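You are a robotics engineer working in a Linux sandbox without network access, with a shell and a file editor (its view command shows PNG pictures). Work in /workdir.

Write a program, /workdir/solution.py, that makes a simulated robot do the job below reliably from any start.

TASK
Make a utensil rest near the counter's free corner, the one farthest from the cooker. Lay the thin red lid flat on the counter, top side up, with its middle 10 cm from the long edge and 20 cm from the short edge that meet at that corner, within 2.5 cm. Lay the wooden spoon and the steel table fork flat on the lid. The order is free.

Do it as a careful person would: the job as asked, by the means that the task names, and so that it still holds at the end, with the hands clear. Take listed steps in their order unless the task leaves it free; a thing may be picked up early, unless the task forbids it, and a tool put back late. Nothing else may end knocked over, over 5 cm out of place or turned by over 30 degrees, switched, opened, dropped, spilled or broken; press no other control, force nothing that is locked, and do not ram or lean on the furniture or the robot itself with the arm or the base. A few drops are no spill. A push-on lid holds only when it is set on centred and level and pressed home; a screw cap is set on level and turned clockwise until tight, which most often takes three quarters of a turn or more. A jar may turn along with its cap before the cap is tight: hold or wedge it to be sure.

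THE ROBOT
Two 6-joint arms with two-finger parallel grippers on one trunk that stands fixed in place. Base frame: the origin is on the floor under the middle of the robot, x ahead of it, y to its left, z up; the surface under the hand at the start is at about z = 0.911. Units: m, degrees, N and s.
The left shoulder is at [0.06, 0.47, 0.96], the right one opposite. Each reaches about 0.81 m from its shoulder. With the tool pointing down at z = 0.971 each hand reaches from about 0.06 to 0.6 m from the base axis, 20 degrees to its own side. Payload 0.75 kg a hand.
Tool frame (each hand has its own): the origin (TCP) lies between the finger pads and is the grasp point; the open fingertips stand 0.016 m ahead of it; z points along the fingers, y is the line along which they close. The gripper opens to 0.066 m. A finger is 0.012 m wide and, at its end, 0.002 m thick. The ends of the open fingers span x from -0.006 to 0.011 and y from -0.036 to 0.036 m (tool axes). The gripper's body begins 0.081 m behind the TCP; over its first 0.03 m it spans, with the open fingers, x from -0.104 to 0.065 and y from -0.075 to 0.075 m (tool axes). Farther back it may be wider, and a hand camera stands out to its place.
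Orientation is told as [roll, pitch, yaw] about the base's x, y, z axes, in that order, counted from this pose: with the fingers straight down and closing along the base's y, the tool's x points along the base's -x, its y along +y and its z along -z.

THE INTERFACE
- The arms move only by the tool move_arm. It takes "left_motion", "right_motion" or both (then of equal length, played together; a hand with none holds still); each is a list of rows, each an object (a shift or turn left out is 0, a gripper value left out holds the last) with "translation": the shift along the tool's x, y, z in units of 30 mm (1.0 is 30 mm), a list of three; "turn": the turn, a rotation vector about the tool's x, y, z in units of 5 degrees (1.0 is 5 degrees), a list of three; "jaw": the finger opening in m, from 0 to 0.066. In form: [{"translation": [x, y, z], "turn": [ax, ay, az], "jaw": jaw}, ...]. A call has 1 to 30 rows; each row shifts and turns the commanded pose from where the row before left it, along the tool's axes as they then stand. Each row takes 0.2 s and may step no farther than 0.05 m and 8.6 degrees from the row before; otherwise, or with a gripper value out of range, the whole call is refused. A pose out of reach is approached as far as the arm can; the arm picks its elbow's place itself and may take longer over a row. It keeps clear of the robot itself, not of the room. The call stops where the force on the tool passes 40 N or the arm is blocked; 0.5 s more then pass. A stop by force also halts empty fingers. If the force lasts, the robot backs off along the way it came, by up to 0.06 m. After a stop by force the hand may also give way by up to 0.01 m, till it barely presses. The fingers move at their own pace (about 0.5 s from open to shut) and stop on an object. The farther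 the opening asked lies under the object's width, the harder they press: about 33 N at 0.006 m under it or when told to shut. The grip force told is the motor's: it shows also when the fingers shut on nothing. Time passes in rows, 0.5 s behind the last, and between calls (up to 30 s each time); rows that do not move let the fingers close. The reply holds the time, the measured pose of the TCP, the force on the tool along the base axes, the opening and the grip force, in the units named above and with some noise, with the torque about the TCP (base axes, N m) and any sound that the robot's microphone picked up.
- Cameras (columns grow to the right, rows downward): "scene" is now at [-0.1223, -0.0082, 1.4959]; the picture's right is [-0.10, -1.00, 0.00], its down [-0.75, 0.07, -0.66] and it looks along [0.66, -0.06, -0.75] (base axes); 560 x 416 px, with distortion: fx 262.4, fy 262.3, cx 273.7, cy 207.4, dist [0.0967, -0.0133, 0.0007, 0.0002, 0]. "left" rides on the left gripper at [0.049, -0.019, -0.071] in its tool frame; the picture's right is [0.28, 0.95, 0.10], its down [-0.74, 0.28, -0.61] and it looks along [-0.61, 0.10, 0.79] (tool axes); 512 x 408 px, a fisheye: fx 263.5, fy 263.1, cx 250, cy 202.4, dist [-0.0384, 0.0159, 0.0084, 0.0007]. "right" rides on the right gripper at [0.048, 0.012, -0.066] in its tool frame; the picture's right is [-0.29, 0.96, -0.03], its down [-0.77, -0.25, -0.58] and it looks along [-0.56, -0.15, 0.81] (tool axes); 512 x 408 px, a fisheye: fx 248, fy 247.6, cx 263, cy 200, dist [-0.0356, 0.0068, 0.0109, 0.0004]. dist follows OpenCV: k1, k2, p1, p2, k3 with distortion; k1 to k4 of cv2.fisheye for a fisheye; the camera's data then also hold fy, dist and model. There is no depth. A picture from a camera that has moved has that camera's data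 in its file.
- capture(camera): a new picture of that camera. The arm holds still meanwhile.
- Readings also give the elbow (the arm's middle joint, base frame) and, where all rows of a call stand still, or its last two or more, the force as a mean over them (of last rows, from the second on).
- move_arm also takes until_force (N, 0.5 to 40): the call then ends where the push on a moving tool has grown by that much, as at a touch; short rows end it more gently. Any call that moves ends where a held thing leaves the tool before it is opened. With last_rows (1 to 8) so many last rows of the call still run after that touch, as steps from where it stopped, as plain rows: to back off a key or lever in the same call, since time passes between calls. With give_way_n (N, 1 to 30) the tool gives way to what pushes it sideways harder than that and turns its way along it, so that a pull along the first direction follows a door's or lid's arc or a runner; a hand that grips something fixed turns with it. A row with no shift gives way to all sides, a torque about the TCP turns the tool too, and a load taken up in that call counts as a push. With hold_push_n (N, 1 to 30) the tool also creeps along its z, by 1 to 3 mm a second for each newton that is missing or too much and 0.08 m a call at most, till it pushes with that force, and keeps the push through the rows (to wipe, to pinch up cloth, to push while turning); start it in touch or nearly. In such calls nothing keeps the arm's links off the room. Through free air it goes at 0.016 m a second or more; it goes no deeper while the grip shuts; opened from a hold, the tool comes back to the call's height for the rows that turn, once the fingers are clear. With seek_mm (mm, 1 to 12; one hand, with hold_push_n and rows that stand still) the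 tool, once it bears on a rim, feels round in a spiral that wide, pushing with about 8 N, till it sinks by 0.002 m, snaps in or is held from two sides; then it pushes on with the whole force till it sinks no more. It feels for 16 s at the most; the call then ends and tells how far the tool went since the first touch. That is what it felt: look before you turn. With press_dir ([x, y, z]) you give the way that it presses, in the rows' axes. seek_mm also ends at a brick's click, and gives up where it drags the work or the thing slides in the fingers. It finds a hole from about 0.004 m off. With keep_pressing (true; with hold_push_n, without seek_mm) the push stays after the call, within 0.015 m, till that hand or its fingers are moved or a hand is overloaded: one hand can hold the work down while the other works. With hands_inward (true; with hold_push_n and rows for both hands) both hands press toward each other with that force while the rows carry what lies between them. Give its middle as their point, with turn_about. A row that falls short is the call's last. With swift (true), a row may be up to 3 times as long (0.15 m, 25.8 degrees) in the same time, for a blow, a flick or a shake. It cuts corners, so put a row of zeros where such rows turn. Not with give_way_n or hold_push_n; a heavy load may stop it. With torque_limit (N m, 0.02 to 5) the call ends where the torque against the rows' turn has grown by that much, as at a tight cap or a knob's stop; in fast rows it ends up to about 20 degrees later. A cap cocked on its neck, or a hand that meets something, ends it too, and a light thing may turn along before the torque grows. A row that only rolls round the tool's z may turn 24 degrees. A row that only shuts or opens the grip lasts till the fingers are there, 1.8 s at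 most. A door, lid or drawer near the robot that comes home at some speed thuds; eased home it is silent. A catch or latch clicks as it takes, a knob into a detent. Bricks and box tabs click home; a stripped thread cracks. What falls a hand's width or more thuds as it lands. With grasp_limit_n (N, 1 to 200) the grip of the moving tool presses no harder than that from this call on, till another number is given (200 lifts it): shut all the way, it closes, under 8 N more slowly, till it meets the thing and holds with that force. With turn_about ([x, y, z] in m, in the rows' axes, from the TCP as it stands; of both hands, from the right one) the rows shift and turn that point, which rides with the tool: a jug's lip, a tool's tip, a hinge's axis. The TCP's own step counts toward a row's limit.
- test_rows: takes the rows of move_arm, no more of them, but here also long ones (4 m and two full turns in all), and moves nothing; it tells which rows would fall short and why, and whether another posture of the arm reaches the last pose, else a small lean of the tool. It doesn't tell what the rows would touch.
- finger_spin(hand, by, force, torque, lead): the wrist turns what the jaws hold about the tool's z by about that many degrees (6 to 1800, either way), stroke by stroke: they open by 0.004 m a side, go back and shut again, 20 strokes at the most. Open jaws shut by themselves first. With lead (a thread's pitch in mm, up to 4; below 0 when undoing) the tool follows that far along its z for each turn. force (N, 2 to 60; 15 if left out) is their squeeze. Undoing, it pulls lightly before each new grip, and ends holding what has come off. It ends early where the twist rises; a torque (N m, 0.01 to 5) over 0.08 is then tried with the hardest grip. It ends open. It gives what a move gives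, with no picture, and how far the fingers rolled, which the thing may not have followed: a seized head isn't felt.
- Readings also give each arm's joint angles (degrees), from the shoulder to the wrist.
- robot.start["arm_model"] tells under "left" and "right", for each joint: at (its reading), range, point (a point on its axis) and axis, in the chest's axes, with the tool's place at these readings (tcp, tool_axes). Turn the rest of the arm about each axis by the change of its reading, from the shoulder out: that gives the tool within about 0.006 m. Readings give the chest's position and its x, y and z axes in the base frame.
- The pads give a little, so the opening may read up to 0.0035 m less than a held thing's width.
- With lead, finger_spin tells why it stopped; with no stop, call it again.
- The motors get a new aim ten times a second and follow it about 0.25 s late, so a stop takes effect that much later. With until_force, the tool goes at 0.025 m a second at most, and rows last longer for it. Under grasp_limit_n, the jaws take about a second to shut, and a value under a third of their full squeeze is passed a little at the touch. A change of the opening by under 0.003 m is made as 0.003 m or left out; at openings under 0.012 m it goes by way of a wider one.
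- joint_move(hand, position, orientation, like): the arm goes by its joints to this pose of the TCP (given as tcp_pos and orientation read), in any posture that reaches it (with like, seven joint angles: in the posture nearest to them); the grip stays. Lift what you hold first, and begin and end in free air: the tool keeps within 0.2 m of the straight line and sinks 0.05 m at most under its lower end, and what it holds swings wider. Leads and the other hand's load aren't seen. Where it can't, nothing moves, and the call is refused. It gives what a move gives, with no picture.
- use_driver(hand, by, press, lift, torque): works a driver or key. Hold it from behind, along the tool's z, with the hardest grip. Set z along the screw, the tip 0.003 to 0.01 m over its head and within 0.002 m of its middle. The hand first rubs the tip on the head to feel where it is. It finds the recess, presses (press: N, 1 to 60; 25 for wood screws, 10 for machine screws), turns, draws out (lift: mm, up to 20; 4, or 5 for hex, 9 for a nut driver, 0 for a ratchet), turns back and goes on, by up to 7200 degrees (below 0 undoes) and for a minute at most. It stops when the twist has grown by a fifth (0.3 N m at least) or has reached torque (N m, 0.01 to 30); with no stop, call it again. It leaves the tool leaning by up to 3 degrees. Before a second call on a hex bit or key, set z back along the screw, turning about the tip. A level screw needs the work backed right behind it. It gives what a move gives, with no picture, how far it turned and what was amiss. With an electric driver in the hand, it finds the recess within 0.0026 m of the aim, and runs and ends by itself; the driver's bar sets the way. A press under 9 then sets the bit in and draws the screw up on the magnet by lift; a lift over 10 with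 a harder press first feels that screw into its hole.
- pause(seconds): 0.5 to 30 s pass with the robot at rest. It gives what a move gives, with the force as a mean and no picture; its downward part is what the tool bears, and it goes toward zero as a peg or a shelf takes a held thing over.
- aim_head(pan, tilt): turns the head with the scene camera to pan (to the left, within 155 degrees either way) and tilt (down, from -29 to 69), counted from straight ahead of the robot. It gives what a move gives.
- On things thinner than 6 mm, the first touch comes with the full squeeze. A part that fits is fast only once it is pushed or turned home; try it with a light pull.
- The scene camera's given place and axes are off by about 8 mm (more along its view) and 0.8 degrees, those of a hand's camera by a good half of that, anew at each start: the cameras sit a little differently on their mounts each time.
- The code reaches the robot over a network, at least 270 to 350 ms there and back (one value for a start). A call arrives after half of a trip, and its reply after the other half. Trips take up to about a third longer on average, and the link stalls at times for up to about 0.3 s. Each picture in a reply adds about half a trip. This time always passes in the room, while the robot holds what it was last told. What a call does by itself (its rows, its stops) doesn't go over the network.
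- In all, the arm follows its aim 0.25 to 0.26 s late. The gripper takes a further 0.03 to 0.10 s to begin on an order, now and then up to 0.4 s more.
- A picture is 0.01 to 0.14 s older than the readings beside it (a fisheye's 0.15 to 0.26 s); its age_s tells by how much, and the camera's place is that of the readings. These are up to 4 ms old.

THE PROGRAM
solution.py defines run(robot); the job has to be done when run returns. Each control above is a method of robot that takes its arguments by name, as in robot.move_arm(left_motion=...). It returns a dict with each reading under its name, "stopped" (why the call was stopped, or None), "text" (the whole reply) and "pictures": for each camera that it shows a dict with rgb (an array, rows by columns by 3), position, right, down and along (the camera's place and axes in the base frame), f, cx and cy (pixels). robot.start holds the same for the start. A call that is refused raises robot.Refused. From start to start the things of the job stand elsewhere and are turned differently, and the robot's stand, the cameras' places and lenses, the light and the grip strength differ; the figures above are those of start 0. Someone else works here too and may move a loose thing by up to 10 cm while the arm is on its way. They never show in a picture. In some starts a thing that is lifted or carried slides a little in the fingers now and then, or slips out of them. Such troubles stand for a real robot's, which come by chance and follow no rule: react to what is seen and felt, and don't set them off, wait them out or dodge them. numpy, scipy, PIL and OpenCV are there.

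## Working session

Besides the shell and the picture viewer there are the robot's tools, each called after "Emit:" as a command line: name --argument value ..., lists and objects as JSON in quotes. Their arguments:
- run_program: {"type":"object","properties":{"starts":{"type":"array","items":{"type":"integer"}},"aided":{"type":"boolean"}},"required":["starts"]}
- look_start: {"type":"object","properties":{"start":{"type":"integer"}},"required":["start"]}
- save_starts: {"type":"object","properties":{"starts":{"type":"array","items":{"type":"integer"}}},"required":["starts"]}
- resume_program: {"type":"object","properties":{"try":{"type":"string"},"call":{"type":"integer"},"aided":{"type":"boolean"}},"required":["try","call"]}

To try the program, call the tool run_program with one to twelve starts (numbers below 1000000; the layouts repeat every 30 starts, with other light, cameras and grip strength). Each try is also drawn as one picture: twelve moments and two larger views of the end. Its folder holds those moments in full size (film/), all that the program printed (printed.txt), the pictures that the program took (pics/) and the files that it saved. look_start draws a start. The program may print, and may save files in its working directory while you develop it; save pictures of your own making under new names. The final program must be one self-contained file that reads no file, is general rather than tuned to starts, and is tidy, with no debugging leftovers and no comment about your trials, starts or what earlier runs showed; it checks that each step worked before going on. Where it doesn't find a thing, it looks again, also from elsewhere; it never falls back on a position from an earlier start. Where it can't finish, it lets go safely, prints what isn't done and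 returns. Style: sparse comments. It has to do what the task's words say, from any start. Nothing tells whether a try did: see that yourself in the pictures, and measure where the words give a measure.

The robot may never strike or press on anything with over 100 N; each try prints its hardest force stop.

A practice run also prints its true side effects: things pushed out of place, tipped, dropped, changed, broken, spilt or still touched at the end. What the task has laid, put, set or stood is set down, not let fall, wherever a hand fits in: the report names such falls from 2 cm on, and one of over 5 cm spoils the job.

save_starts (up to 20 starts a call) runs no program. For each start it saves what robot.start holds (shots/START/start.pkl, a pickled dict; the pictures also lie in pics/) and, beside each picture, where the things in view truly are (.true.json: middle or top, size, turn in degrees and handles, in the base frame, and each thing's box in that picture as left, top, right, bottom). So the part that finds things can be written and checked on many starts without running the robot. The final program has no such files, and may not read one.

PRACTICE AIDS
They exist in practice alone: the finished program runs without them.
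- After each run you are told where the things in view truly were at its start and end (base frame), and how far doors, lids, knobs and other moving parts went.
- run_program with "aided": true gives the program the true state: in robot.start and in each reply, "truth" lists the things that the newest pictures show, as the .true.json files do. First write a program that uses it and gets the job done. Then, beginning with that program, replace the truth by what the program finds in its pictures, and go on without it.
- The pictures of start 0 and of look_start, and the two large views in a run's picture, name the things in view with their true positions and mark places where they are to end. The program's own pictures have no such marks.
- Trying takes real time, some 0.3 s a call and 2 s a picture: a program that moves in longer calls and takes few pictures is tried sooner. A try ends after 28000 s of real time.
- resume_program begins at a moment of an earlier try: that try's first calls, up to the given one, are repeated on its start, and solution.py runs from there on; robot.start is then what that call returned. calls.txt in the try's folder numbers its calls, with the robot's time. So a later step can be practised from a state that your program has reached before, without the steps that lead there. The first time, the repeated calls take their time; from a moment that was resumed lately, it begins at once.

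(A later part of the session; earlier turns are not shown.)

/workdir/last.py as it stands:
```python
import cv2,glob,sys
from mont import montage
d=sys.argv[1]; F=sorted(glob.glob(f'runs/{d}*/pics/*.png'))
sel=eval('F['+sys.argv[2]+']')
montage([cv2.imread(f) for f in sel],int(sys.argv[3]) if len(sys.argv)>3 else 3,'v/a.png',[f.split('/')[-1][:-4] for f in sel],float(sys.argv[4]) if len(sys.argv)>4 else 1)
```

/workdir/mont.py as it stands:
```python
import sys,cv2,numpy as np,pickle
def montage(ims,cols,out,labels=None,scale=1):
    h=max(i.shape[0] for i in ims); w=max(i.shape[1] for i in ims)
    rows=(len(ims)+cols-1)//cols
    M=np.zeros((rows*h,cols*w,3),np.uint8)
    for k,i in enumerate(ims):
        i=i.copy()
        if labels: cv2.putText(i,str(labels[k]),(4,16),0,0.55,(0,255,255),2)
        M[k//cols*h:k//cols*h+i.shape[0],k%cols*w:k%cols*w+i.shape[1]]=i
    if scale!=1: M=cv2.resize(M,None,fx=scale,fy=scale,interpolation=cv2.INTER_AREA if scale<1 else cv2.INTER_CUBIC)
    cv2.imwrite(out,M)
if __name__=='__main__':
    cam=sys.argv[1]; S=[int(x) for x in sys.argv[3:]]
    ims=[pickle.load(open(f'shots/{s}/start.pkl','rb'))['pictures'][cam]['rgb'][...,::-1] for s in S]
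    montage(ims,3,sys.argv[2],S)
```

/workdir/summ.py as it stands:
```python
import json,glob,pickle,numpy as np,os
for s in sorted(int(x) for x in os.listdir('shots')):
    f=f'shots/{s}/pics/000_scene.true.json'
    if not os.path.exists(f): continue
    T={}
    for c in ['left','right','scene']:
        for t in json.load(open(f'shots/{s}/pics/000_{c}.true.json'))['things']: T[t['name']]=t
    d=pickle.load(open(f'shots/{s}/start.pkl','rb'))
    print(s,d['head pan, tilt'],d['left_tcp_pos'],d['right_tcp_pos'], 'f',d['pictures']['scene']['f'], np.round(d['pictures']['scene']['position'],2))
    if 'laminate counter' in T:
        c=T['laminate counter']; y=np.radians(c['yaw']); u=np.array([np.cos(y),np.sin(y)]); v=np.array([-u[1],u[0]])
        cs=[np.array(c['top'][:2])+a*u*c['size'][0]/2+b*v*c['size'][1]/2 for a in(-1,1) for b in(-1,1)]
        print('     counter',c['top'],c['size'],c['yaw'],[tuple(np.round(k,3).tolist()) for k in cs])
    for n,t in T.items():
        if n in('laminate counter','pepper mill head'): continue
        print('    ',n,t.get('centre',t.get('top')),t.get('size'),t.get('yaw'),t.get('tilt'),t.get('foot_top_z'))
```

```bash
cd /workdir; cat dev/fitm.py; python3 summ.py | head -150
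```

```text
from ba import *
def fk_axes(m,q):
    R=np.eye(3); t=np.zeros(3); A=[];P=[]
    for j in (0,1,3,4,5,6):
        a=np.array(m['axis'][j]);p=np.array(m['point'][j])
        A.append(R@a);P.append(R@p+t+[0,0,0.96]); Q=rv(a*np.radians(q[j]-m['at'][j])); t=R@(p-Q@p)+t; R=R@Q
    return np.array(A),np.array(P)
def sk(v): return np.array([[0,-v[2],v[1]],[v[2],0,-v[0]],[-v[1],v[0],0]])
for run in ['009_start8','009_start0','009_start11']:
    C=[x for x in caps(run) if x[1]!='scene']; x,cnt=pickle.load(open(f'ba_{run}.pkl','rb'))
    S=pickle.load(open(f'../runs/{run}/log.pkl','rb'))[0][2]
    for model in ('const','joint','joint+t','joint+t+sag'):
      for h in('left','right'):
        Js=[];Y=[]
        for i,(k,cam,c,r,T) in enumerate(C):
            if cam!=h or cnt[i]<200 or r[h+'_joint angles'][3]<18: continue
            q=r[h+'_joint angles']; p=np.array(r[h+'_tcp_pos']); R=rpy(r[h+'_orientation']); H=rv([0,0,np.radians(q[0]*(-1 if h=='left' else 1))])
            A,P=fk_axes(S['arm_model'][h],q); cols=[]
            cols.append(np.r_[np.zeros((3,3)),R]); cols.append(np.r_[R,sk(c['position']-p)@R])
            Jq=np.r_[A.T,np.cross(A,p-P).T]
            if model=='const': cols+= [np.r_[H,np.zeros((3,3))],np.r_[np.zeros((3,3)),H]]
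            else: cols.append(Jq)
            if '+t' in model: cols+=[np.r_[np.zeros((3,3)),H]]
            if 'sag' in model: cols.append(Jq[:,1:2]*np.hypot(*(p-P[1])[:2]))
            G=np.zeros((6,4)); G[3,0]=G[4,1]=1; G[2,2]=1; G[3:,2]=np.cross([0,0,1],p-[0.4,0,0]); G[3:,3]=c['position']-[0.4,0,0.91]
            cols.append(G)
            W=np.array([1/0.004]*3+[1000]*3)
            Js.append(np.hstack(cols)*W[:,None]); Y.append(x[i]*W)
        J=np.vstack(Js);Y=np.concatenate(Y); n=J.shape[1]
        pr=np.ones(n)/0.05; pr[:3]=1/0.006; pr[3:6]=1/0.008; pr[-4:]=1/0.02
        if '+t' in model: pr[12:15]=1/0.01
        s=np.linalg.solve(J.T@J+np.diag(pr**2),J.T@Y); e=(Y-J@s).reshape(-1,6)
        print(run[4:],model,h,'rms deg',np.round(np.degrees(e[:,:3].std(0)*0.004),2),'mm',np.round(e[:,3:].std(0),1),'mount',np.round(s[:3]*1000,1),np.round(np.degrees(s[3:6]),1),'|',np.round(np.degrees(s[6:12]),1) if model!='const' else '',np.round(s[12:]*1000) if model!='const' else '')
0 [-5.5, 48.8] [0.2626, 0.1246, 1.0867] [0.3169, -0.1586, 1.0862] f 262.4 [-0.12 -0.01  1.5 ]
     counter [0.715, -0.423, 0.911] [1.56, 0.74] -85.0 [(0.278, 0.322), (1.016, 0.386), (0.414, -1.232), (1.152, -1.168)]
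     lid [0.414, -0.203, 0.929] [0.17, 0.098, 0.017] -86.0 0 [0.921, 0.938]
     wooden spoon [0.516, -0.101, 0.919] [0.299, 0.048, 0.016] -74.0 0 [0.911, 0.927]
     fork [0.515, 0.205, 0.922] [0.199, 0.026, 0.022] 66.0 0 [0.911, 0.933]
     pepper mill [0.594, -0.477, 0.97] [0.056, 0.056, 0.119] -69.0 0 [0.911, 1.03]
1 [-5.8, 49.5] [0.3169, 0.159, 1.0798] [0.2785, -0.0817, 1.0792] f 220.6 [-0.12 -0.01  1.49]
     lid [0.415, -0.2, 0.923] [0.17, 0.098, 0.017] -58.0 0 [0.914, 0.931]
     wooden spoon [0.432, 0.041, 0.912] [0.299, 0.048, 0.016] -155.0 0 [0.904, 0.92]
     fork [0.637, 0.182, 0.915] [0.186, 0.024, 0.021] -149.0 0 [0.904, 0.926]
3 [-44.4, 36.6] [0.2997, 0.4702, 1.1575] [0.283, -0.3085, 1.1655] f 233.5 [-0.14 -0.07  1.52]
     lid [0.356, -0.777, 0.928] [0.17, 0.098, 0.017] -91.0 0 [0.919, 0.936]
     wooden spoon [0.537, -0.601, 0.917] [0.299, 0.048, 0.016] 94.0 0 [0.909, 0.925]
     fork [0.663, -0.439, 0.921] [0.183, 0.024, 0.023] 71.0 0 [0.909, 0.933]
4 [-0.5, 41.8] [0.3035, 0.1836, 1.0853] [0.2735, -0.0978, 1.1195] f 234.2 [-0.11 -0.    1.51]
     counter [0.706, -0.449, 0.909] [1.56, 0.74] -87.0 [(0.296, 0.311), (1.035, 0.349), (0.377, -1.247), (1.116, -1.209)]
     lid [0.349, -0.166, 0.928] [0.17, 0.098, 0.017] -87.0 0 [0.919, 0.936]
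     wooden spoon [0.605, 0.006, 0.917] [0.299, 0.048, 0.016] -120.0 0 [0.909, 0.925]
     fork [0.661, 0.243, 0.92] [0.184, 0.024, 0.021] -133.0 0 [0.909, 0.931]
5 [11.0, 46.4] [0.4349, 0.4032, 1.082] [0.2872, -0.0448, 1.0808] f 283.9 [-0.12  0.02  1.5 ]
     counter [0.66, -0.385, 0.906] [1.56, 0.74] -90.0 [(0.29, 0.395), (1.03, 0.395), (0.29, -1.165), (1.03, -1.165)]
     lid [0.347, -0.075, 0.925] [0.17, 0.098, 0.017] -85.0 0 [0.916, 0.933]
     wooden spoon [0.51, 0.146, 0.914] [0.299, 0.048, 0.016] 66.0 0 [0.906, 0.922]
     fork [0.621, 0.292, 0.917] [0.199, 0.026, 0.022] -92.0 0 [0.906, 0.928]
     pepper mill [0.528, -0.327, 0.966] [0.056, 0.056, 0.119] -53.0 0 [0.906, 1.025]
     potato masher [0.611, -0.175, 0.936] [0.257, 0.09, 0.06] 141.0 0 [0.906, 0.966]
6 [17.0, 41.5] [0.2875, 0.2068, 1.1416] [0.376, -0.6531, 1.0776] f 209.9 [-0.12  0.03  1.51]
     counter [0.745, -0.365, 0.912] [1.56, 0.74] -84.0 [(0.295, 0.372), (1.031, 0.449), (0.459, -1.179), (1.195, -1.102)]
     lid [0.448, -0.097, 0.93] [0.17, 0.098, 0.017] -121.0 0 [0.921, 0.938]
     wooden spoon [0.596, 0.103, 0.919] [0.299, 0.048, 0.016] 99.0 0 [0.911, 0.927]
     fork [0.672, 0.269, 0.922] [0.181, 0.023, 0.021] -73.0 0 [0.911, 0.933]
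     salt shaker [0.651, -0.417, 0.955] [0.042, 0.042, 0.088] -57.0 0 [0.911, 0.999]
7 [-1.4, 33.9] [0.2927, 0.2006, 1.1412] [0.3602, -0.6785, 1.0664] f 249.6 [-0.11 -0.    1.52]
     counter [0.697, -0.417, 0.904] [1.56, 0.74] -88.0 [(0.3, 0.35), (1.04, 0.375), (0.354, -1.209), (1.094, -1.184)]
     lid [0.454, -0.137, 0.922] [0.17, 0.098, 0.017] -141.0 0 [0.914, 0.93]
     wooden spoon [0.53, 0.03, 0.912] [0.299, 0.048, 0.016] -180.0 0 [0.904, 0.919]
     fork [0.602, 0.233, 0.914] [0.21, 0.027, 0.022] -101.0 0 [0.904, 0.925]
     salt shaker [0.628, -0.537, 0.948] [0.042, 0.042, 0.088] -97.0 0 [0.904, 0.992]
     pepper mill [0.603, -0.402, 0.963] [0.056, 0.056, 0.119] -51.0 0 [0.904, 1.023]
8 [-6.0, 35.8] [0.2867, 0.0459, 1.0794] [0.2889, -0.2052, 1.1298] f 285.3 [-0.11 -0.01  1.52]
     counter [0.693, -0.545, 0.905] [1.56, 0.74] -91.0 [(0.337, 0.241), (1.077, 0.228), (0.309, -1.318), (1.049, -1.331)]
     lid [0.396, -0.36, 0.923] [0.17, 0.098, 0.017] -89.0 0 [0.914, 0.931]
     wooden spoon [0.613, -0.123, 0.912] [0.299, 0.048, 0.016] -52.0 0 [0.904, 0.92]
     fork [0.669, 0.089, 0.916] [0.197, 0.025, 0.022] -30.0 0 [0.904, 0.927]
9 [2.3, 33.5] [0.2586, 0.132, 1.1143] [0.2823, -0.0676, 1.0851] f 207.1 [-0.11  0.    1.52]
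     counter [0.718, -0.359, 0.911] [1.56, 0.74] -90.0 [(0.348, 0.421), (1.088, 0.421), (0.348, -1.139), (1.088, -1.139)]
     lid [0.434, -0.25, 0.93] [0.17, 0.098, 0.017] -69.0 0 [0.921, 0.938]
     wooden spoon [0.564, -0.016, 0.919] [0.299, 0.048, 0.016] -92.0 0 [0.911, 0.927]
     fork [0.726, 0.194, 0.923] [0.185, 0.024, 0.023] 28.0 0 [0.911, 0.934]
10 [-15.7, 50.8] [0.3007, 0.4701, 1.1573] [0.2638, -0.3257, 1.1879] f 244.3 [-0.13 -0.02  1.49]
     counter [0.717, -0.528, 0.905] [1.56, 0.74] -83.0 [(0.255, 0.201), (0.989, 0.291), (0.445, -1.347), (1.179, -1.257)]
     lid [0.41, -0.423, 0.923] [0.17, 0.098, 0.017] -86.0 0 [0.915, 0.932]
     wooden spoon [0.553, -0.177, 0.913] [0.299, 0.048, 0.016] -105.0 0 [0.905, 0.921]
     fork [0.667, -0.206, 0.916] [0.194, 0.025, 0.021] -131.0 0 [0.905, 0.927]
11 [-5.0, 39.2] [0.2874, 0.0426, 1.0832] [0.3417, -0.2413, 1.0843] f 230.7 [-0.11 -0.01  1.51]
     counter [0.736, -0.527, 0.909] [1.56, 0.74] -84.0 [(0.286, 0.21), (1.022, 0.287), (0.45, -1.341), (1.186, -1.264)]
     lid [0.436, -0.337, 0.927] [0.17, 0.098, 0.017] -27.0 0 [0.919, 0.935]
     wooden spoon [0.612, -0.237, 0.917] [0.299, 0.048, 0.016] 169.0 0 [0.909, 0.924]
     fork [0.542, 0.06, 0.919] [0.21, 0.027, 0.021] 116.0 0 [0.909, 0.93]
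     potato masher [0.663, -0.454, 0.939] [0.257, 0.09, 0.06] 58.0 0 [0.908, 0.969]
12 [17.9, 45.5] [0.2898, 0.2035, 1.1172] [0.2828, -0.0656, 1.0868] f 245.1 [-0.12  0.03  1.5 ]
     counter [0.663, -0.423, 0.912] [1.56, 0.74] -94.0 [(0.348, 0.381), (1.087, 0.329), (0.239, -1.175), (0.978, -1.227)]
     lid [0.348, -0.108, 0.93] [0.17, 0.098, 0.017] -90.0 0 [0.922, 0.939]
     wooden spoon [0.57, 0.012, 0.92] [0.299, 0.048, 0.016] -13.0 0 [0.912, 0.928]
     fork [0.602, 0.308, 0.923] [0.199, 0.025, 0.021] 138.0 0 [0.912, 0.933]
13 [24.2, 51.3] [0.3435, 0.3242, 1.088] [0.3003, -0.4701, 1.1577] f 240.7 [-0.13  0.03  1.49]
     counter [0.678, -0.385, 0.911] [1.56, 0.74] -91.0 [(0.322, 0.401), (1.062, 0.388), (0.294, -1.158), (1.034, -1.171)]
     lid [0.338, -0.08, 0.93] [0.17, 0.098, 0.017] -91.0 0 [0.921, 0.938]
     wooden spoon [0.607, 0.281, 0.919] [0.299, 0.048, 0.016] -41.0 0 [0.911, 0.927]
     fork [0.496, 0.167, 0.922] [0.199, 0.026, 0.021] 96.0 0 [0.911, 0.932]
     salt shaker [0.514, -0.494, 0.955] [0.042, 0.042, 0.088] -78.0 0 [0.911, 0.999]
     pepper mill [0.545, -0.427, 0.971] [0.056, 0.056, 0.119] -118.0 0 [0.911, 1.03]
     potato masher [0.554, -0.191, 0.941] [0.257, 0.09, 0.06] 127.0 0 [0.911, 0.971]
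14 [16.7, 45.7] [0.3228, 0.4838, 1.1664] [0.2998, -0.4706, 1.1582] f 270.1 [-0.12  0.03  1.5 ]
     counter [0.647, -0.14, 0.911] [1.56, 0.74] -95.0 [(0.346, 0.669), (1.084, 0.605), (0.21, -0.885), (0.948, -0.949)]
     lid [0.378, 0.073, 0.93] [0.17, 0.098, 0.017] -91.0 0 [0.921, 0.938]
     wooden spoon [0.513, 0.134, 0.919] [0.299, 0.048, 0.016] 93.0 0 [0.911, 0.927]
     fork [0.655, 0.347, 0.922] [0.182, 0.023, 0.022] -3.0 0 [0.911, 0.933]
     pepper mill [0.498, -0.258, 0.971] [0.056, 0.056, 0.119] -84.0 0 [0.911, 1.03]
     salt shaker [0.588, -0.354, 0.955] [0.042, 0.042, 0.088] -127.0 0 [0.911, 0.999]
     peeled avocado half [0.673, -0.568, 0.931] None None None None
15 [-3.7, 34.0] [0.268, 0.1127, 1.083] [0.3083, -0.1742, 1.0823] f 208.2 [-0.11 -0.01  1.52]
     counter [0.701, -0.381, 0.907] [1.56, 0.74] -90.0 [(0.331, 0.399), (1.071, 0.399), (0.331, -1.161), (1.071, -1.161)]
     lid [0.413, -0.25, 0.926] [0.17, 0.098, 0.017] -46.0 0 [0.917, 0.934]
     wooden spoon [0.558, -0.092, 0.915] [0.299, 0.048, 0.016] -8.0 0 [0.907, 0.923]
     fork [0.486, 0.066, 0.918] [0.189, 0.024, 0.022] -170.0 0 [0.907, 0.929]
16 [-4.2, 41.7] [0.2692, 0.1088, 1.0749] [0.2608, -0.1275, 1.0968] f 245.0 [-0.12 -0.01  1.51]
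     lid [0.363, -0.24, 0.919] [0.17, 0.098, 0.017] -63.0 0 [0.91, 0.927]
     wooden spoon [0.567, -0.158, 0.908] [0.299, 0.048, 0.016] -10.0 0 [0.9, 0.916]
     fork [0.584, 0.114, 0.912] [0.201, 0.026, 0.023] -36.0 0 [0.9, 0.923]
17 [10.2, 47.0] [0.3216, 0.2682, 1.083] [0.3002, -0.4699, 1.157] f 225.8 [-0.12  0.02  1.5 ]
     counter [0.66, -0.321, 0.907] [1.56, 0.74] -93.0 [(0.331, 0.477), (1.07, 0.439), (0.25, -1.081), (0.989, -1.119)]
     lid [0.363, -0.014, 0.925] [0.17, 0.098, 0.017] -94.0 0 [0.917, 0.933]
     wooden spoon [0.605, 0.103, 0.915] [0.299, 0.048, 0.016] 149.0 0 [0.907, 0.922]
     fork [0.711, 0.352, 0.918] [0.209, 0.027, 0.023] 55.0 0 [0.907, 0.929]
     pepper mill [0.486, -0.332, 0.966] [0.056, 0.056, 0.119] -119.0 0 [0.907, 1.026]
     salt shaker [0.515, -0.417, 0.951] [0.042, 0.042, 0.088] -46.0 0 [0.907, 0.995]
     potato masher [0.564, -0.179, 0.937] [0.257, 0.09, 0.06] 84.0 0 [0.906, 0.967]
18 [1.1, 44.3] [0.2971, 0.1937, 1.0944] [0.3551, -0.6862, 1.0831] f 241.1 [-0.12  0.    1.5 ]
     counter [0.755, -0.355, 0.918] [1.56, 0.74] -84.0 [(0.305, 0.382), (1.041, 0.459), (0.469, -1.169), (1.205, -1.092)]
     lid [0.451, -0.189, 0.937] [0.17, 0.098, 0.017] -85.0 0 [0.928, 0.945]
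     wooden spoon [0.519, 0.029, 0.926] [0.299, 0.048, 0.016] 176.0 0 [0.918, 0.934]
     fork [0.565, 0.168, 0.928] [0.186, 0.024, 0.02] 16.0 0 [0.918, 0.938]
     salt shaker [0.65, -0.5, 0.962] [0.042, 0.042, 0.088] -75.0 0 [0.918, 1.006]
19 [-43.7, 35.5] [0.3006, 0.4697, 1.1574] [0.29, -0.3414, 1.1761] f 202.4 [-0.14 -0.07  1.52]
     counter [0.662, -0.921, 0.915] [1.56, 0.74] -88.0 [(0.265, -0.154), (1.005, -0.129), (0.319, -1.713), (1.059, -1.688)]
     lid [0.371, -0.705, 0.934] [0.17, 0.098, 0.017] -37.0 0 [0.925, 0.942]
     wooden spoon [0.583, -0.523, 0.923] [0.299, 0.048, 0.016] -138.0 0 [0.915, 0.931]
     fork [0.616, -0.281, 0.927] [0.197, 0.025, 0.023] -10.0 0 [0.915, 0.938]
20 [6.7, 40.1] [0.347, 0.2337, 1.0915] [0.2776, -0.0843, 1.0908] f 276.9 [-0.11  0.01  1.51]
     counter [0.648, -0.307, 0.915] [1.56, 0.74] -90.0 [(0.278, 0.473), (1.018, 0.473), (0.278, -1.087), (1.018, -1.087)]
     lid [0.357, -0.144, 0.934] [0.17, 0.098, 0.017] -90.0 0 [0.925, 0.942]
     wooden spoon [0.469, -0.019, 0.923] [0.299, 0.048, 0.016] 180.0 0 [0.915, 0.931]
     fork [0.63, 0.125, 0.926] [0.208, 0.027, 0.02] 27.0 0 [0.915, 0.936]
21 [-8.4, 37.1] [0.2845, 0.0571, 1.0903] [0.3011, -0.1872, 1.1409] f 213.2 [-0.11 -0.01  1.51]
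     counter [0.629, -0.58, 0.916] [1.56, 0.74] -91.0 [(0.273, 0.206), (1.013, 0.193), (0.245, -1.353), (0.985, -1.366)]
     lid [0.4, -0.263, 0.934] [0.17, 0.098, 0.017] -37.0 0 [0.926, 0.943]
     wooden spoon [0.679, 0.038, 0.924] [0.299, 0.048, 0.016] 100.0 0 [0.916, 0.932]
     fork [0.496, -0.037, 0.927] [0.208, 0.027, 0.023] -64.0 0 [0.916, 0.939]
22 [9.5, 38.5] [0.3345, 0.2519, 1.0896] [0.2912, -0.0169, 1.088] f 292.3 [-0.11  0.02  1.51]
     counter [0.68, -0.283, 0.914] [1.56, 0.74] -91.0 [(0.324, 0.503), (1.064, 0.49), (0.296, -1.056), (1.036, -1.069)]
     lid [0.382, -0.119, 0.932] [0.17, 0.098, 0.017] -97.0 0 [0.923, 0.94]
     wooden spoon [0.571, 0.138, 0.921] [0.299, 0.048, 0.016] -156.0 0 [0.913, 0.929]
     fork [0.649, 0.309, 0.925] [0.21, 0.027, 0.023] -117.0 0 [0.913, 0.936]
23 [7.9, 48.6] [0.3699, 0.2737, 1.0943] [0.284, -0.0593, 1.0931] f 293.7 [-0.12  0.01  1.5 ]
     counter [0.689, -0.322, 0.918] [1.56, 0.74] -90.0 [(0.319, 0.458), (1.059, 0.458), (0.319, -1.102), (1.059, -1.102)]
     lid [0.403, -0.142, 0.937] [0.17, 0.098, 0.017] -95.0 0 [0.928, 0.945]
     wooden spoon [0.472, 0.058, 0.926] [0.299, 0.048, 0.016] 151.0 0 [0.918, 0.934]
     fork [0.548, 0.169, 0.929] [0.197, 0.025, 0.021] -23.0 0 [0.918, 0.939]
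24 [18.6, 36.1] [0.322, 0.4644, 1.1585] [0.2999, -0.4697, 1.1577] f 294.8 [-0.12  0.03  1.52]
     counter [0.684, 0.049, 0.917] [1.56, 0.74] -95.0 [(0.383, 0.858), (1.121, 0.794), (0.247, -0.696), (0.985, -0.76)]
     lid [0.41, 0.187, 0.936] [0.17, 0.098, 0.017] -100.0 0 [0.927, 0.944]
     wooden spoon [0.453, 0.341, 0.925] [0.299, 0.048, 0.016] 161.0 0 [0.917, 0.933]
     fork [0.69, 0.542, 0.928] [0.207, 0.027, 0.022] -23.0 0 [0.917, 0.939]
     sponge [0.576, -0.624, 0.934] None None None None
     pepper mill [0.573, -0.172, 0.977] [0.056, 0.056, 0.119] -123.0 0 [0.917, 1.036]
25 [10.5, 32.1] [0.3582, 0.4663, 1.1572] [0.3003, -0.4694, 1.158] f 232.7 [-0.11  0.02  1.52]
     counter [0.668, -0.224, 0.916] [1.56, 0.74] -95.0 [(0.367, 0.585), (1.105, 0.521), (0.231, -0.969), (0.969, -1.033)]
     lid [0.404, 0.057, 0.934] [0.17, 0.098, 0.017] -100.0 0 [0.926, 0.942]
     wooden spoon [0.579, 0.199, 0.923] [0.299, 0.048, 0.016] -106.0 0 [0.916, 0.931]
     fork [0.729, 0.442, 0.926] [0.204, 0.026, 0.021] -43.0 0 [0.916, 0.936]
     salt shaker [0.557, -0.388, 0.96] [0.042, 0.042, 0.088] -135.0 0 [0.916, 1.004]
     pepper mill [0.588, -0.295, 0.975] [0.056, 0.056, 0.119] -116.0 0 [0.916, 1.035]
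26 [12.0, 44.6] [0.2482, 0.3375, 1.1943] [0.3954, -0.4696, 1.0359] f 244.8 [-0.12  0.02  1.5 ]
     counter [0.643, -0.178, 0.903] [1.56, 0.74] -96.0 [(0.357, 0.636), (1.093, 0.559), (0.193, -0.915), (0.929, -0.992)]
     lid [0.363, -0.016, 0.922] [0.17, 0.098, 0.017] -92.0 0 [0.913, 0.93]
     wooden spoon [0.597, 0.185, 0.911] [0.299, 0.048, 0.016] 20.0 0 [0.903, 0.919]
     fork [0.57, 0.379, 0.914] [0.205, 0.026, 0.021] 75.0 0 [0.903, 0.924]
     salt shaker [0.5, -0.38, 0.947] [0.042, 0.042, 0.088] -115.0 0 [0.903, 0.991]
     pepper mill [0.531, -0.286, 0.963] [0.056, 0.056, 0.119] -124.0 0 [0.903, 1.022]Exception ignored on flushing sys.stdout:
BrokenPipeError: [Errno 32] Broken pipe
```

View /workdir/start0/pics/000_scene.png

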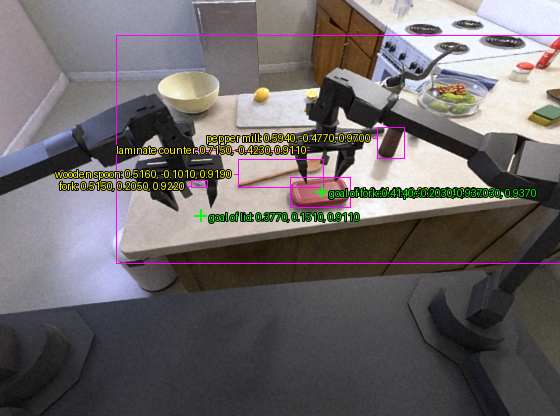

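```bash
cd /workdir; python3 last.py 009_start0 '3:15' 3 0.9; cd dev; python3 fitm.py | grep -E ' joint (left|right)'
```

```text
start8 joint left rms deg [0.09 0.08 0.09] mm [0.2 0.2 0.5] mount [ 3.2  0.3 -0.1] [ 0.1  0.1 -0. ] | [ 0.4  0.4 -0.4 -4.1  1.1  0.7] [ -0. -14.   4. -11.]
start8 joint right rms deg [0.08 0.13 0.06] mm [0.3 0.3 0.9] mount [ 8.5  5.8 -6.2] [-0.1  0.   0. ] | [ 1.6  2.1 -4.  -3.3 -2.6  1.7] [-13. -12.   3. -17.]
start0 joint left rms deg [0.06 0.04 0.02] mm [0.1 0.1 0.3] mount [4.7 2.9 1.8] [-0.3 -0.2 -0.1] | [ 0.7 -0.2  0.1  0.2 -1.8  1.6] [-2. 10. -5.  0.]
start0 joint right rms deg [0.05 0.06 0.06] mm [0.2 0.1 0.3] mount [-2.5 -6.2  0. ] [-0.  -0.5 -0. ] | [-1.4  0.5 -0.4  2.   2.1 -1.4] [-0.  6. -6.  2.]
start11 joint left rms deg [0.11 0.11 0.12] mm [1.4 1.4 1.4] mount [ 3.7 -6.1 -0.4] [ 0.   0.4 -0.1] | [-0.5 -1.  -0.1  4.4 -3.5  3.4] [-3. 11. -1. -6.]
start11 joint right rms deg [0.14 0.1  0.08] mm [0.4 0.4 0.3] mount [-1.7  0.5 -3.1] [-0.6 -0.   0.1] | [-0.3  1.7 -1.2 -2.4 -0.   2.2] [ -8.   7.  -7. -10.]
```

View /workdir/v/a.png

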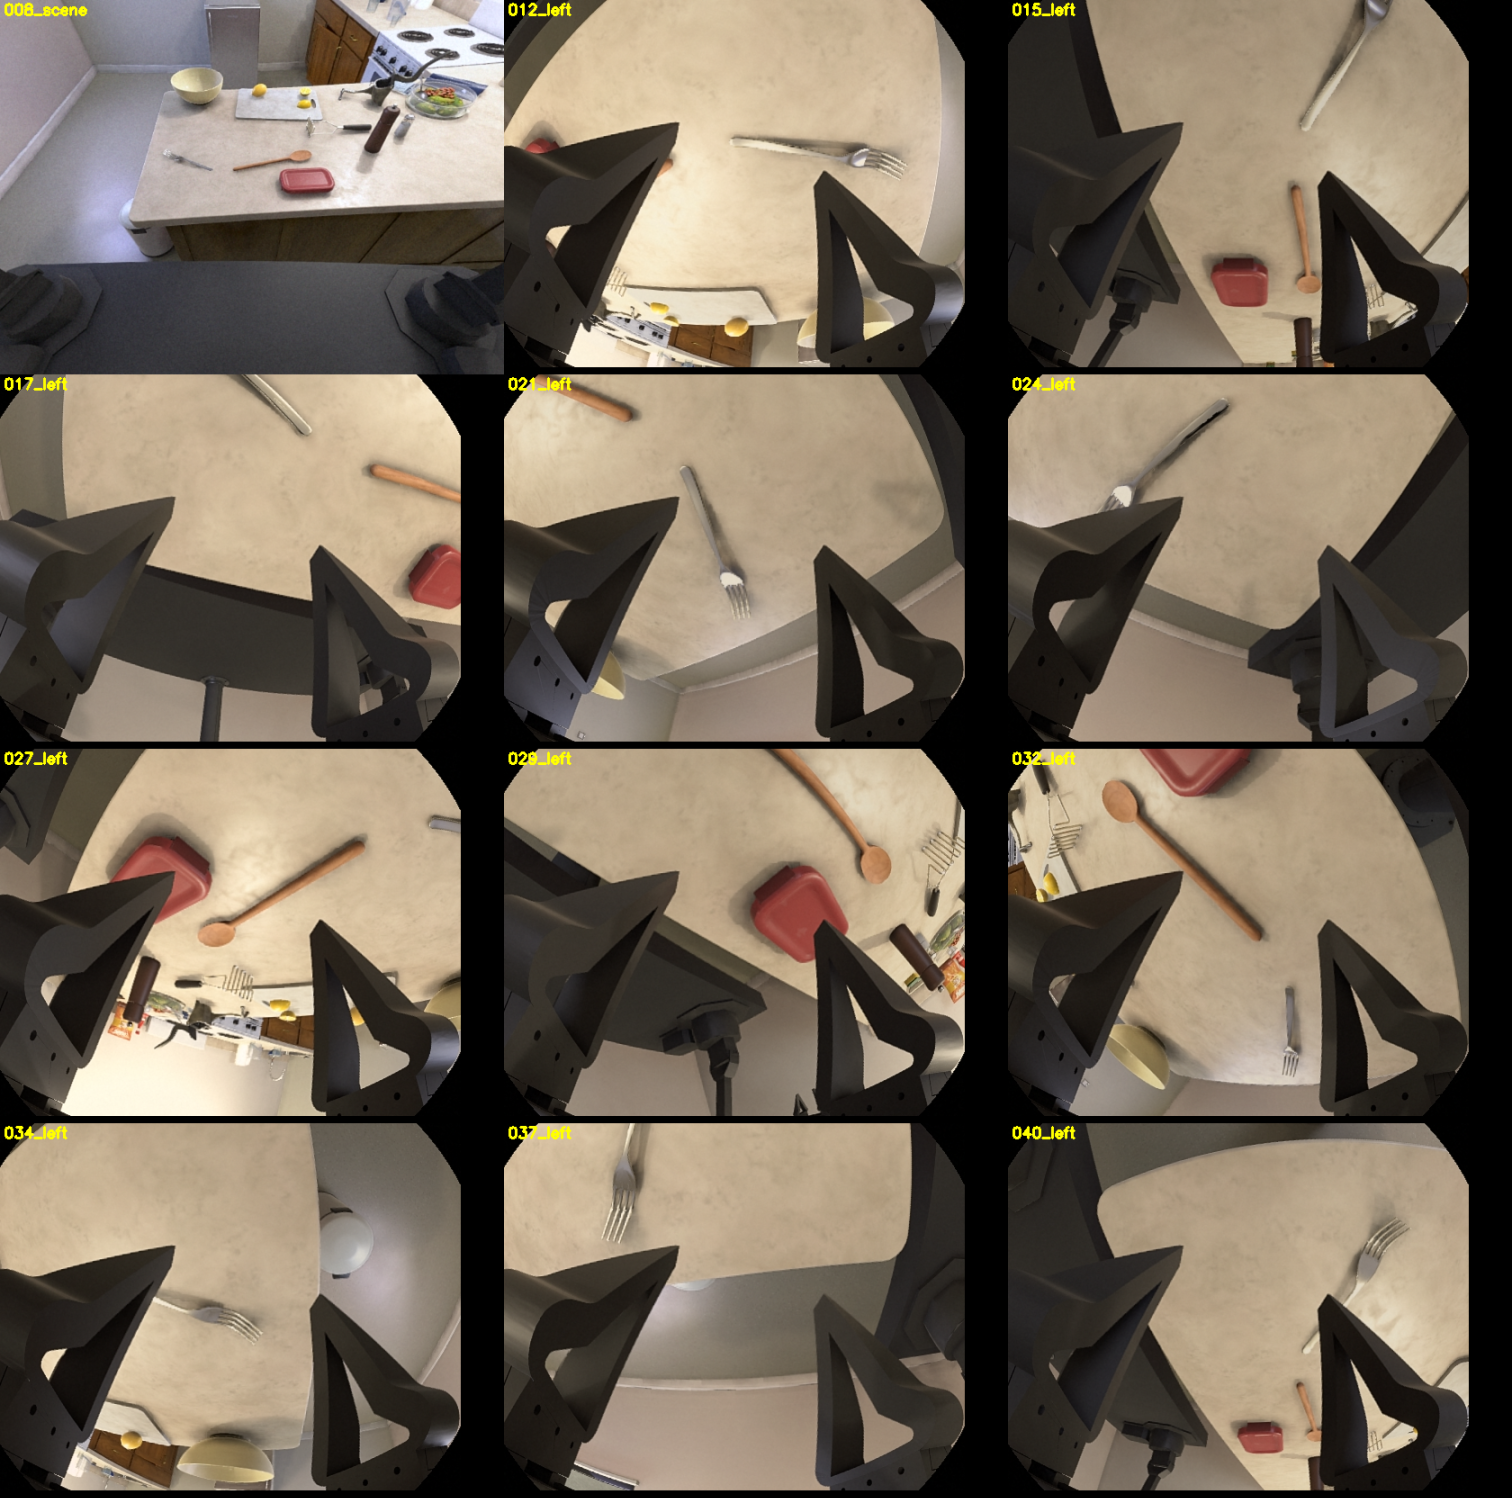

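```bash
mkdir -p /workdir/src; cd /workdir/dev; cat > reach.py <<'E'
import json,os,numpy as np
from scipy.spatial.transform import Rotation as Rot
def rv(v): return Rot.from_rotvec(v).as_matrix()
def layouts():
    L={}
    for s in sorted(int(x) for x in os.listdir('../shots')):
        f=f'../shots/{s}/pics/000_scene.true.json'
        if not os.path.exists(f): continue
        T=L.setdefault(s%30,{})
        for c in ['left','right','scene']:
            for t in json.load(open(f'../shots/{s}/pics/000_{c}.true.json'))['things']: T.setdefault(t['name'],t)
    return L
if __name__=='__main__':
  for s,T in sorted(layouts().items()):
    out=[]
    for n,(lo,hi) in(('fork',(-0.075,0.02)),('wooden spoon',(-0.12,0.07))):
        t=T[n]; c=np.array(t['centre']); y=np.radians(t['yaw']); u=np.array([np.cos(y),np.sin(y),0]); v=np.array([-u[1],u[0],0])
        best=None
        for sh in(0.47,-0.47):
          for a in np.arange(lo,hi+1e-6,0.005):
            for pit in range(-40,41,5):
              for rol in range(-35,36,5):
                z=rv(v*np.radians(pit))@rv(u*np.radians(rol))@np.array([0,0,-1.])
                tip=c+a*u; tip[2]=t['foot_top_z'][0]
                w=tip-0.216*z+[0,0,0.02]-np.array([0.06,sh,0.96])
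                if np.linalg.norm(w)<0.59:
                    cost=(a/0.06)**2+(pit/30)**2+(rol/10)**2
                    if best is None or cost<best[0]: best=(round(cost,1),'L' if sh>0 else 'R',round(float(a),3),pit,rol)
        out.append(best)
    print(s,out)
E
python3 reach.py | sed 's/np.float64//g'
```

```text
0 [((0.0), 'L', -0.01, 0, 0), ((0.3), 'R', 0.01, 5, 5)]
1 [((1.4), 'L', 0.02, 30, 5), ((0.0), 'L', 0.005, 5, 0)]
2 [((0.0), 'R', -0.01, 0, 0), ((1.8), 'R', 0.02, 25, 10)]
3 [((0.6), 'R', -0.02, -15, -5), ((0.0), 'R', -0.01, 0, 0)]
4 [((2.1), 'L', 0.02, 30, 10), ((1.8), 'R', 0.04, 35, 0)]
5 [((0.4), 'L', 0.005, -10, 5), ((0.0), 'L', -0.01, 0, 0)]
6 [((1.2), 'L', -0.03, -25, 5), ((1.1), 'L', 0.02, 25, -5)]
7 [((0.5), 'L', -0.02, -10, 5), ((0.8), 'L', 0.02, 20, 5)]
8 [((1.5), 'L', -0.025, -35, 0), ((4.6), 'L', -0.1, -40, 0)]
9 [((4.3), 'L', -0.075, -40, -10), ((1.8), 'R', 0.025, 35, 5)]
10 [((0.8), 'R', 0.02, 25, 0), ((0.0), 'R', 0.0, 5, 0)]
11 [((0.5), 'L', 0.01, 20, 0), ((0.1), 'R', 0.01, 10, 0)]
12 [((0.0), 'L', -0.005, 5, 0), ((1.3), 'L', -0.035, -30, 0)]
13 [((0.0), 'L', -0.01, 0, 0), ((0.0), 'L', -0.005, -5, 0)]
14 [((0.1), 'L', -0.01, -10, 0), ((0.0), 'L', -0.005, 5, 0)]
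15 [((0.1), 'L', 0.01, 10, 0), ((0.6), 'R', -0.015, -15, 5)]
16 [((0.3), 'L', -0.015, -15, 0), ((0.1), 'R', -0.01, -10, 0)]
17 [((3.0), 'L', -0.025, -40, -10), ((0.6), 'L', 0.02, 20, 0)]
18 [((0.1), 'L', -0.01, -10, 0), ((0.7), 'L', 0.03, 20, 0)]
19 [((0.1), 'R', -0.015, -5, 0), ((0.0), 'R', -0.01, 0, 0)]
20 [((2.4), 'L', -0.04, -30, -10), ((0.4), 'R', 0.02, 15, 0)]
21 [((0.8), 'L', -0.02, -25, 0), ((6.8), 'L', 0.06, 40, -20)]
22 [((1.4), 'L', 0.0, 20, 10), ((0.5), 'L', 0.01, 15, 5)]
23 [((0.0), 'L', -0.005, -5, 0), ((0.1), 'L', 0.015, 5, 0)]
24 [((0.5), 'L', -0.015, -20, 0), ((0.0), 'L', -0.01, 0, 0)]
25 [((1.4), 'L', -0.02, -30, 5), ((0.4), 'L', -0.01, -10, 5)]
26 [((0.0), 'L', -0.01, 0, 0), ((0.3), 'L', -0.015, -15, 0)]
27 [((4.7), 'L', 0.0, -25, -20), ((0.0), 'L', -0.005, -5, 0)]
28 [((1.5), 'R', 0.02, 35, 0), ((1.7), 'L', -0.035, -35, 0)]
29 [((1.1), 'L', -0.01, -5, -10), ((0.0), 'L', -0.01, 0, 0)]
```

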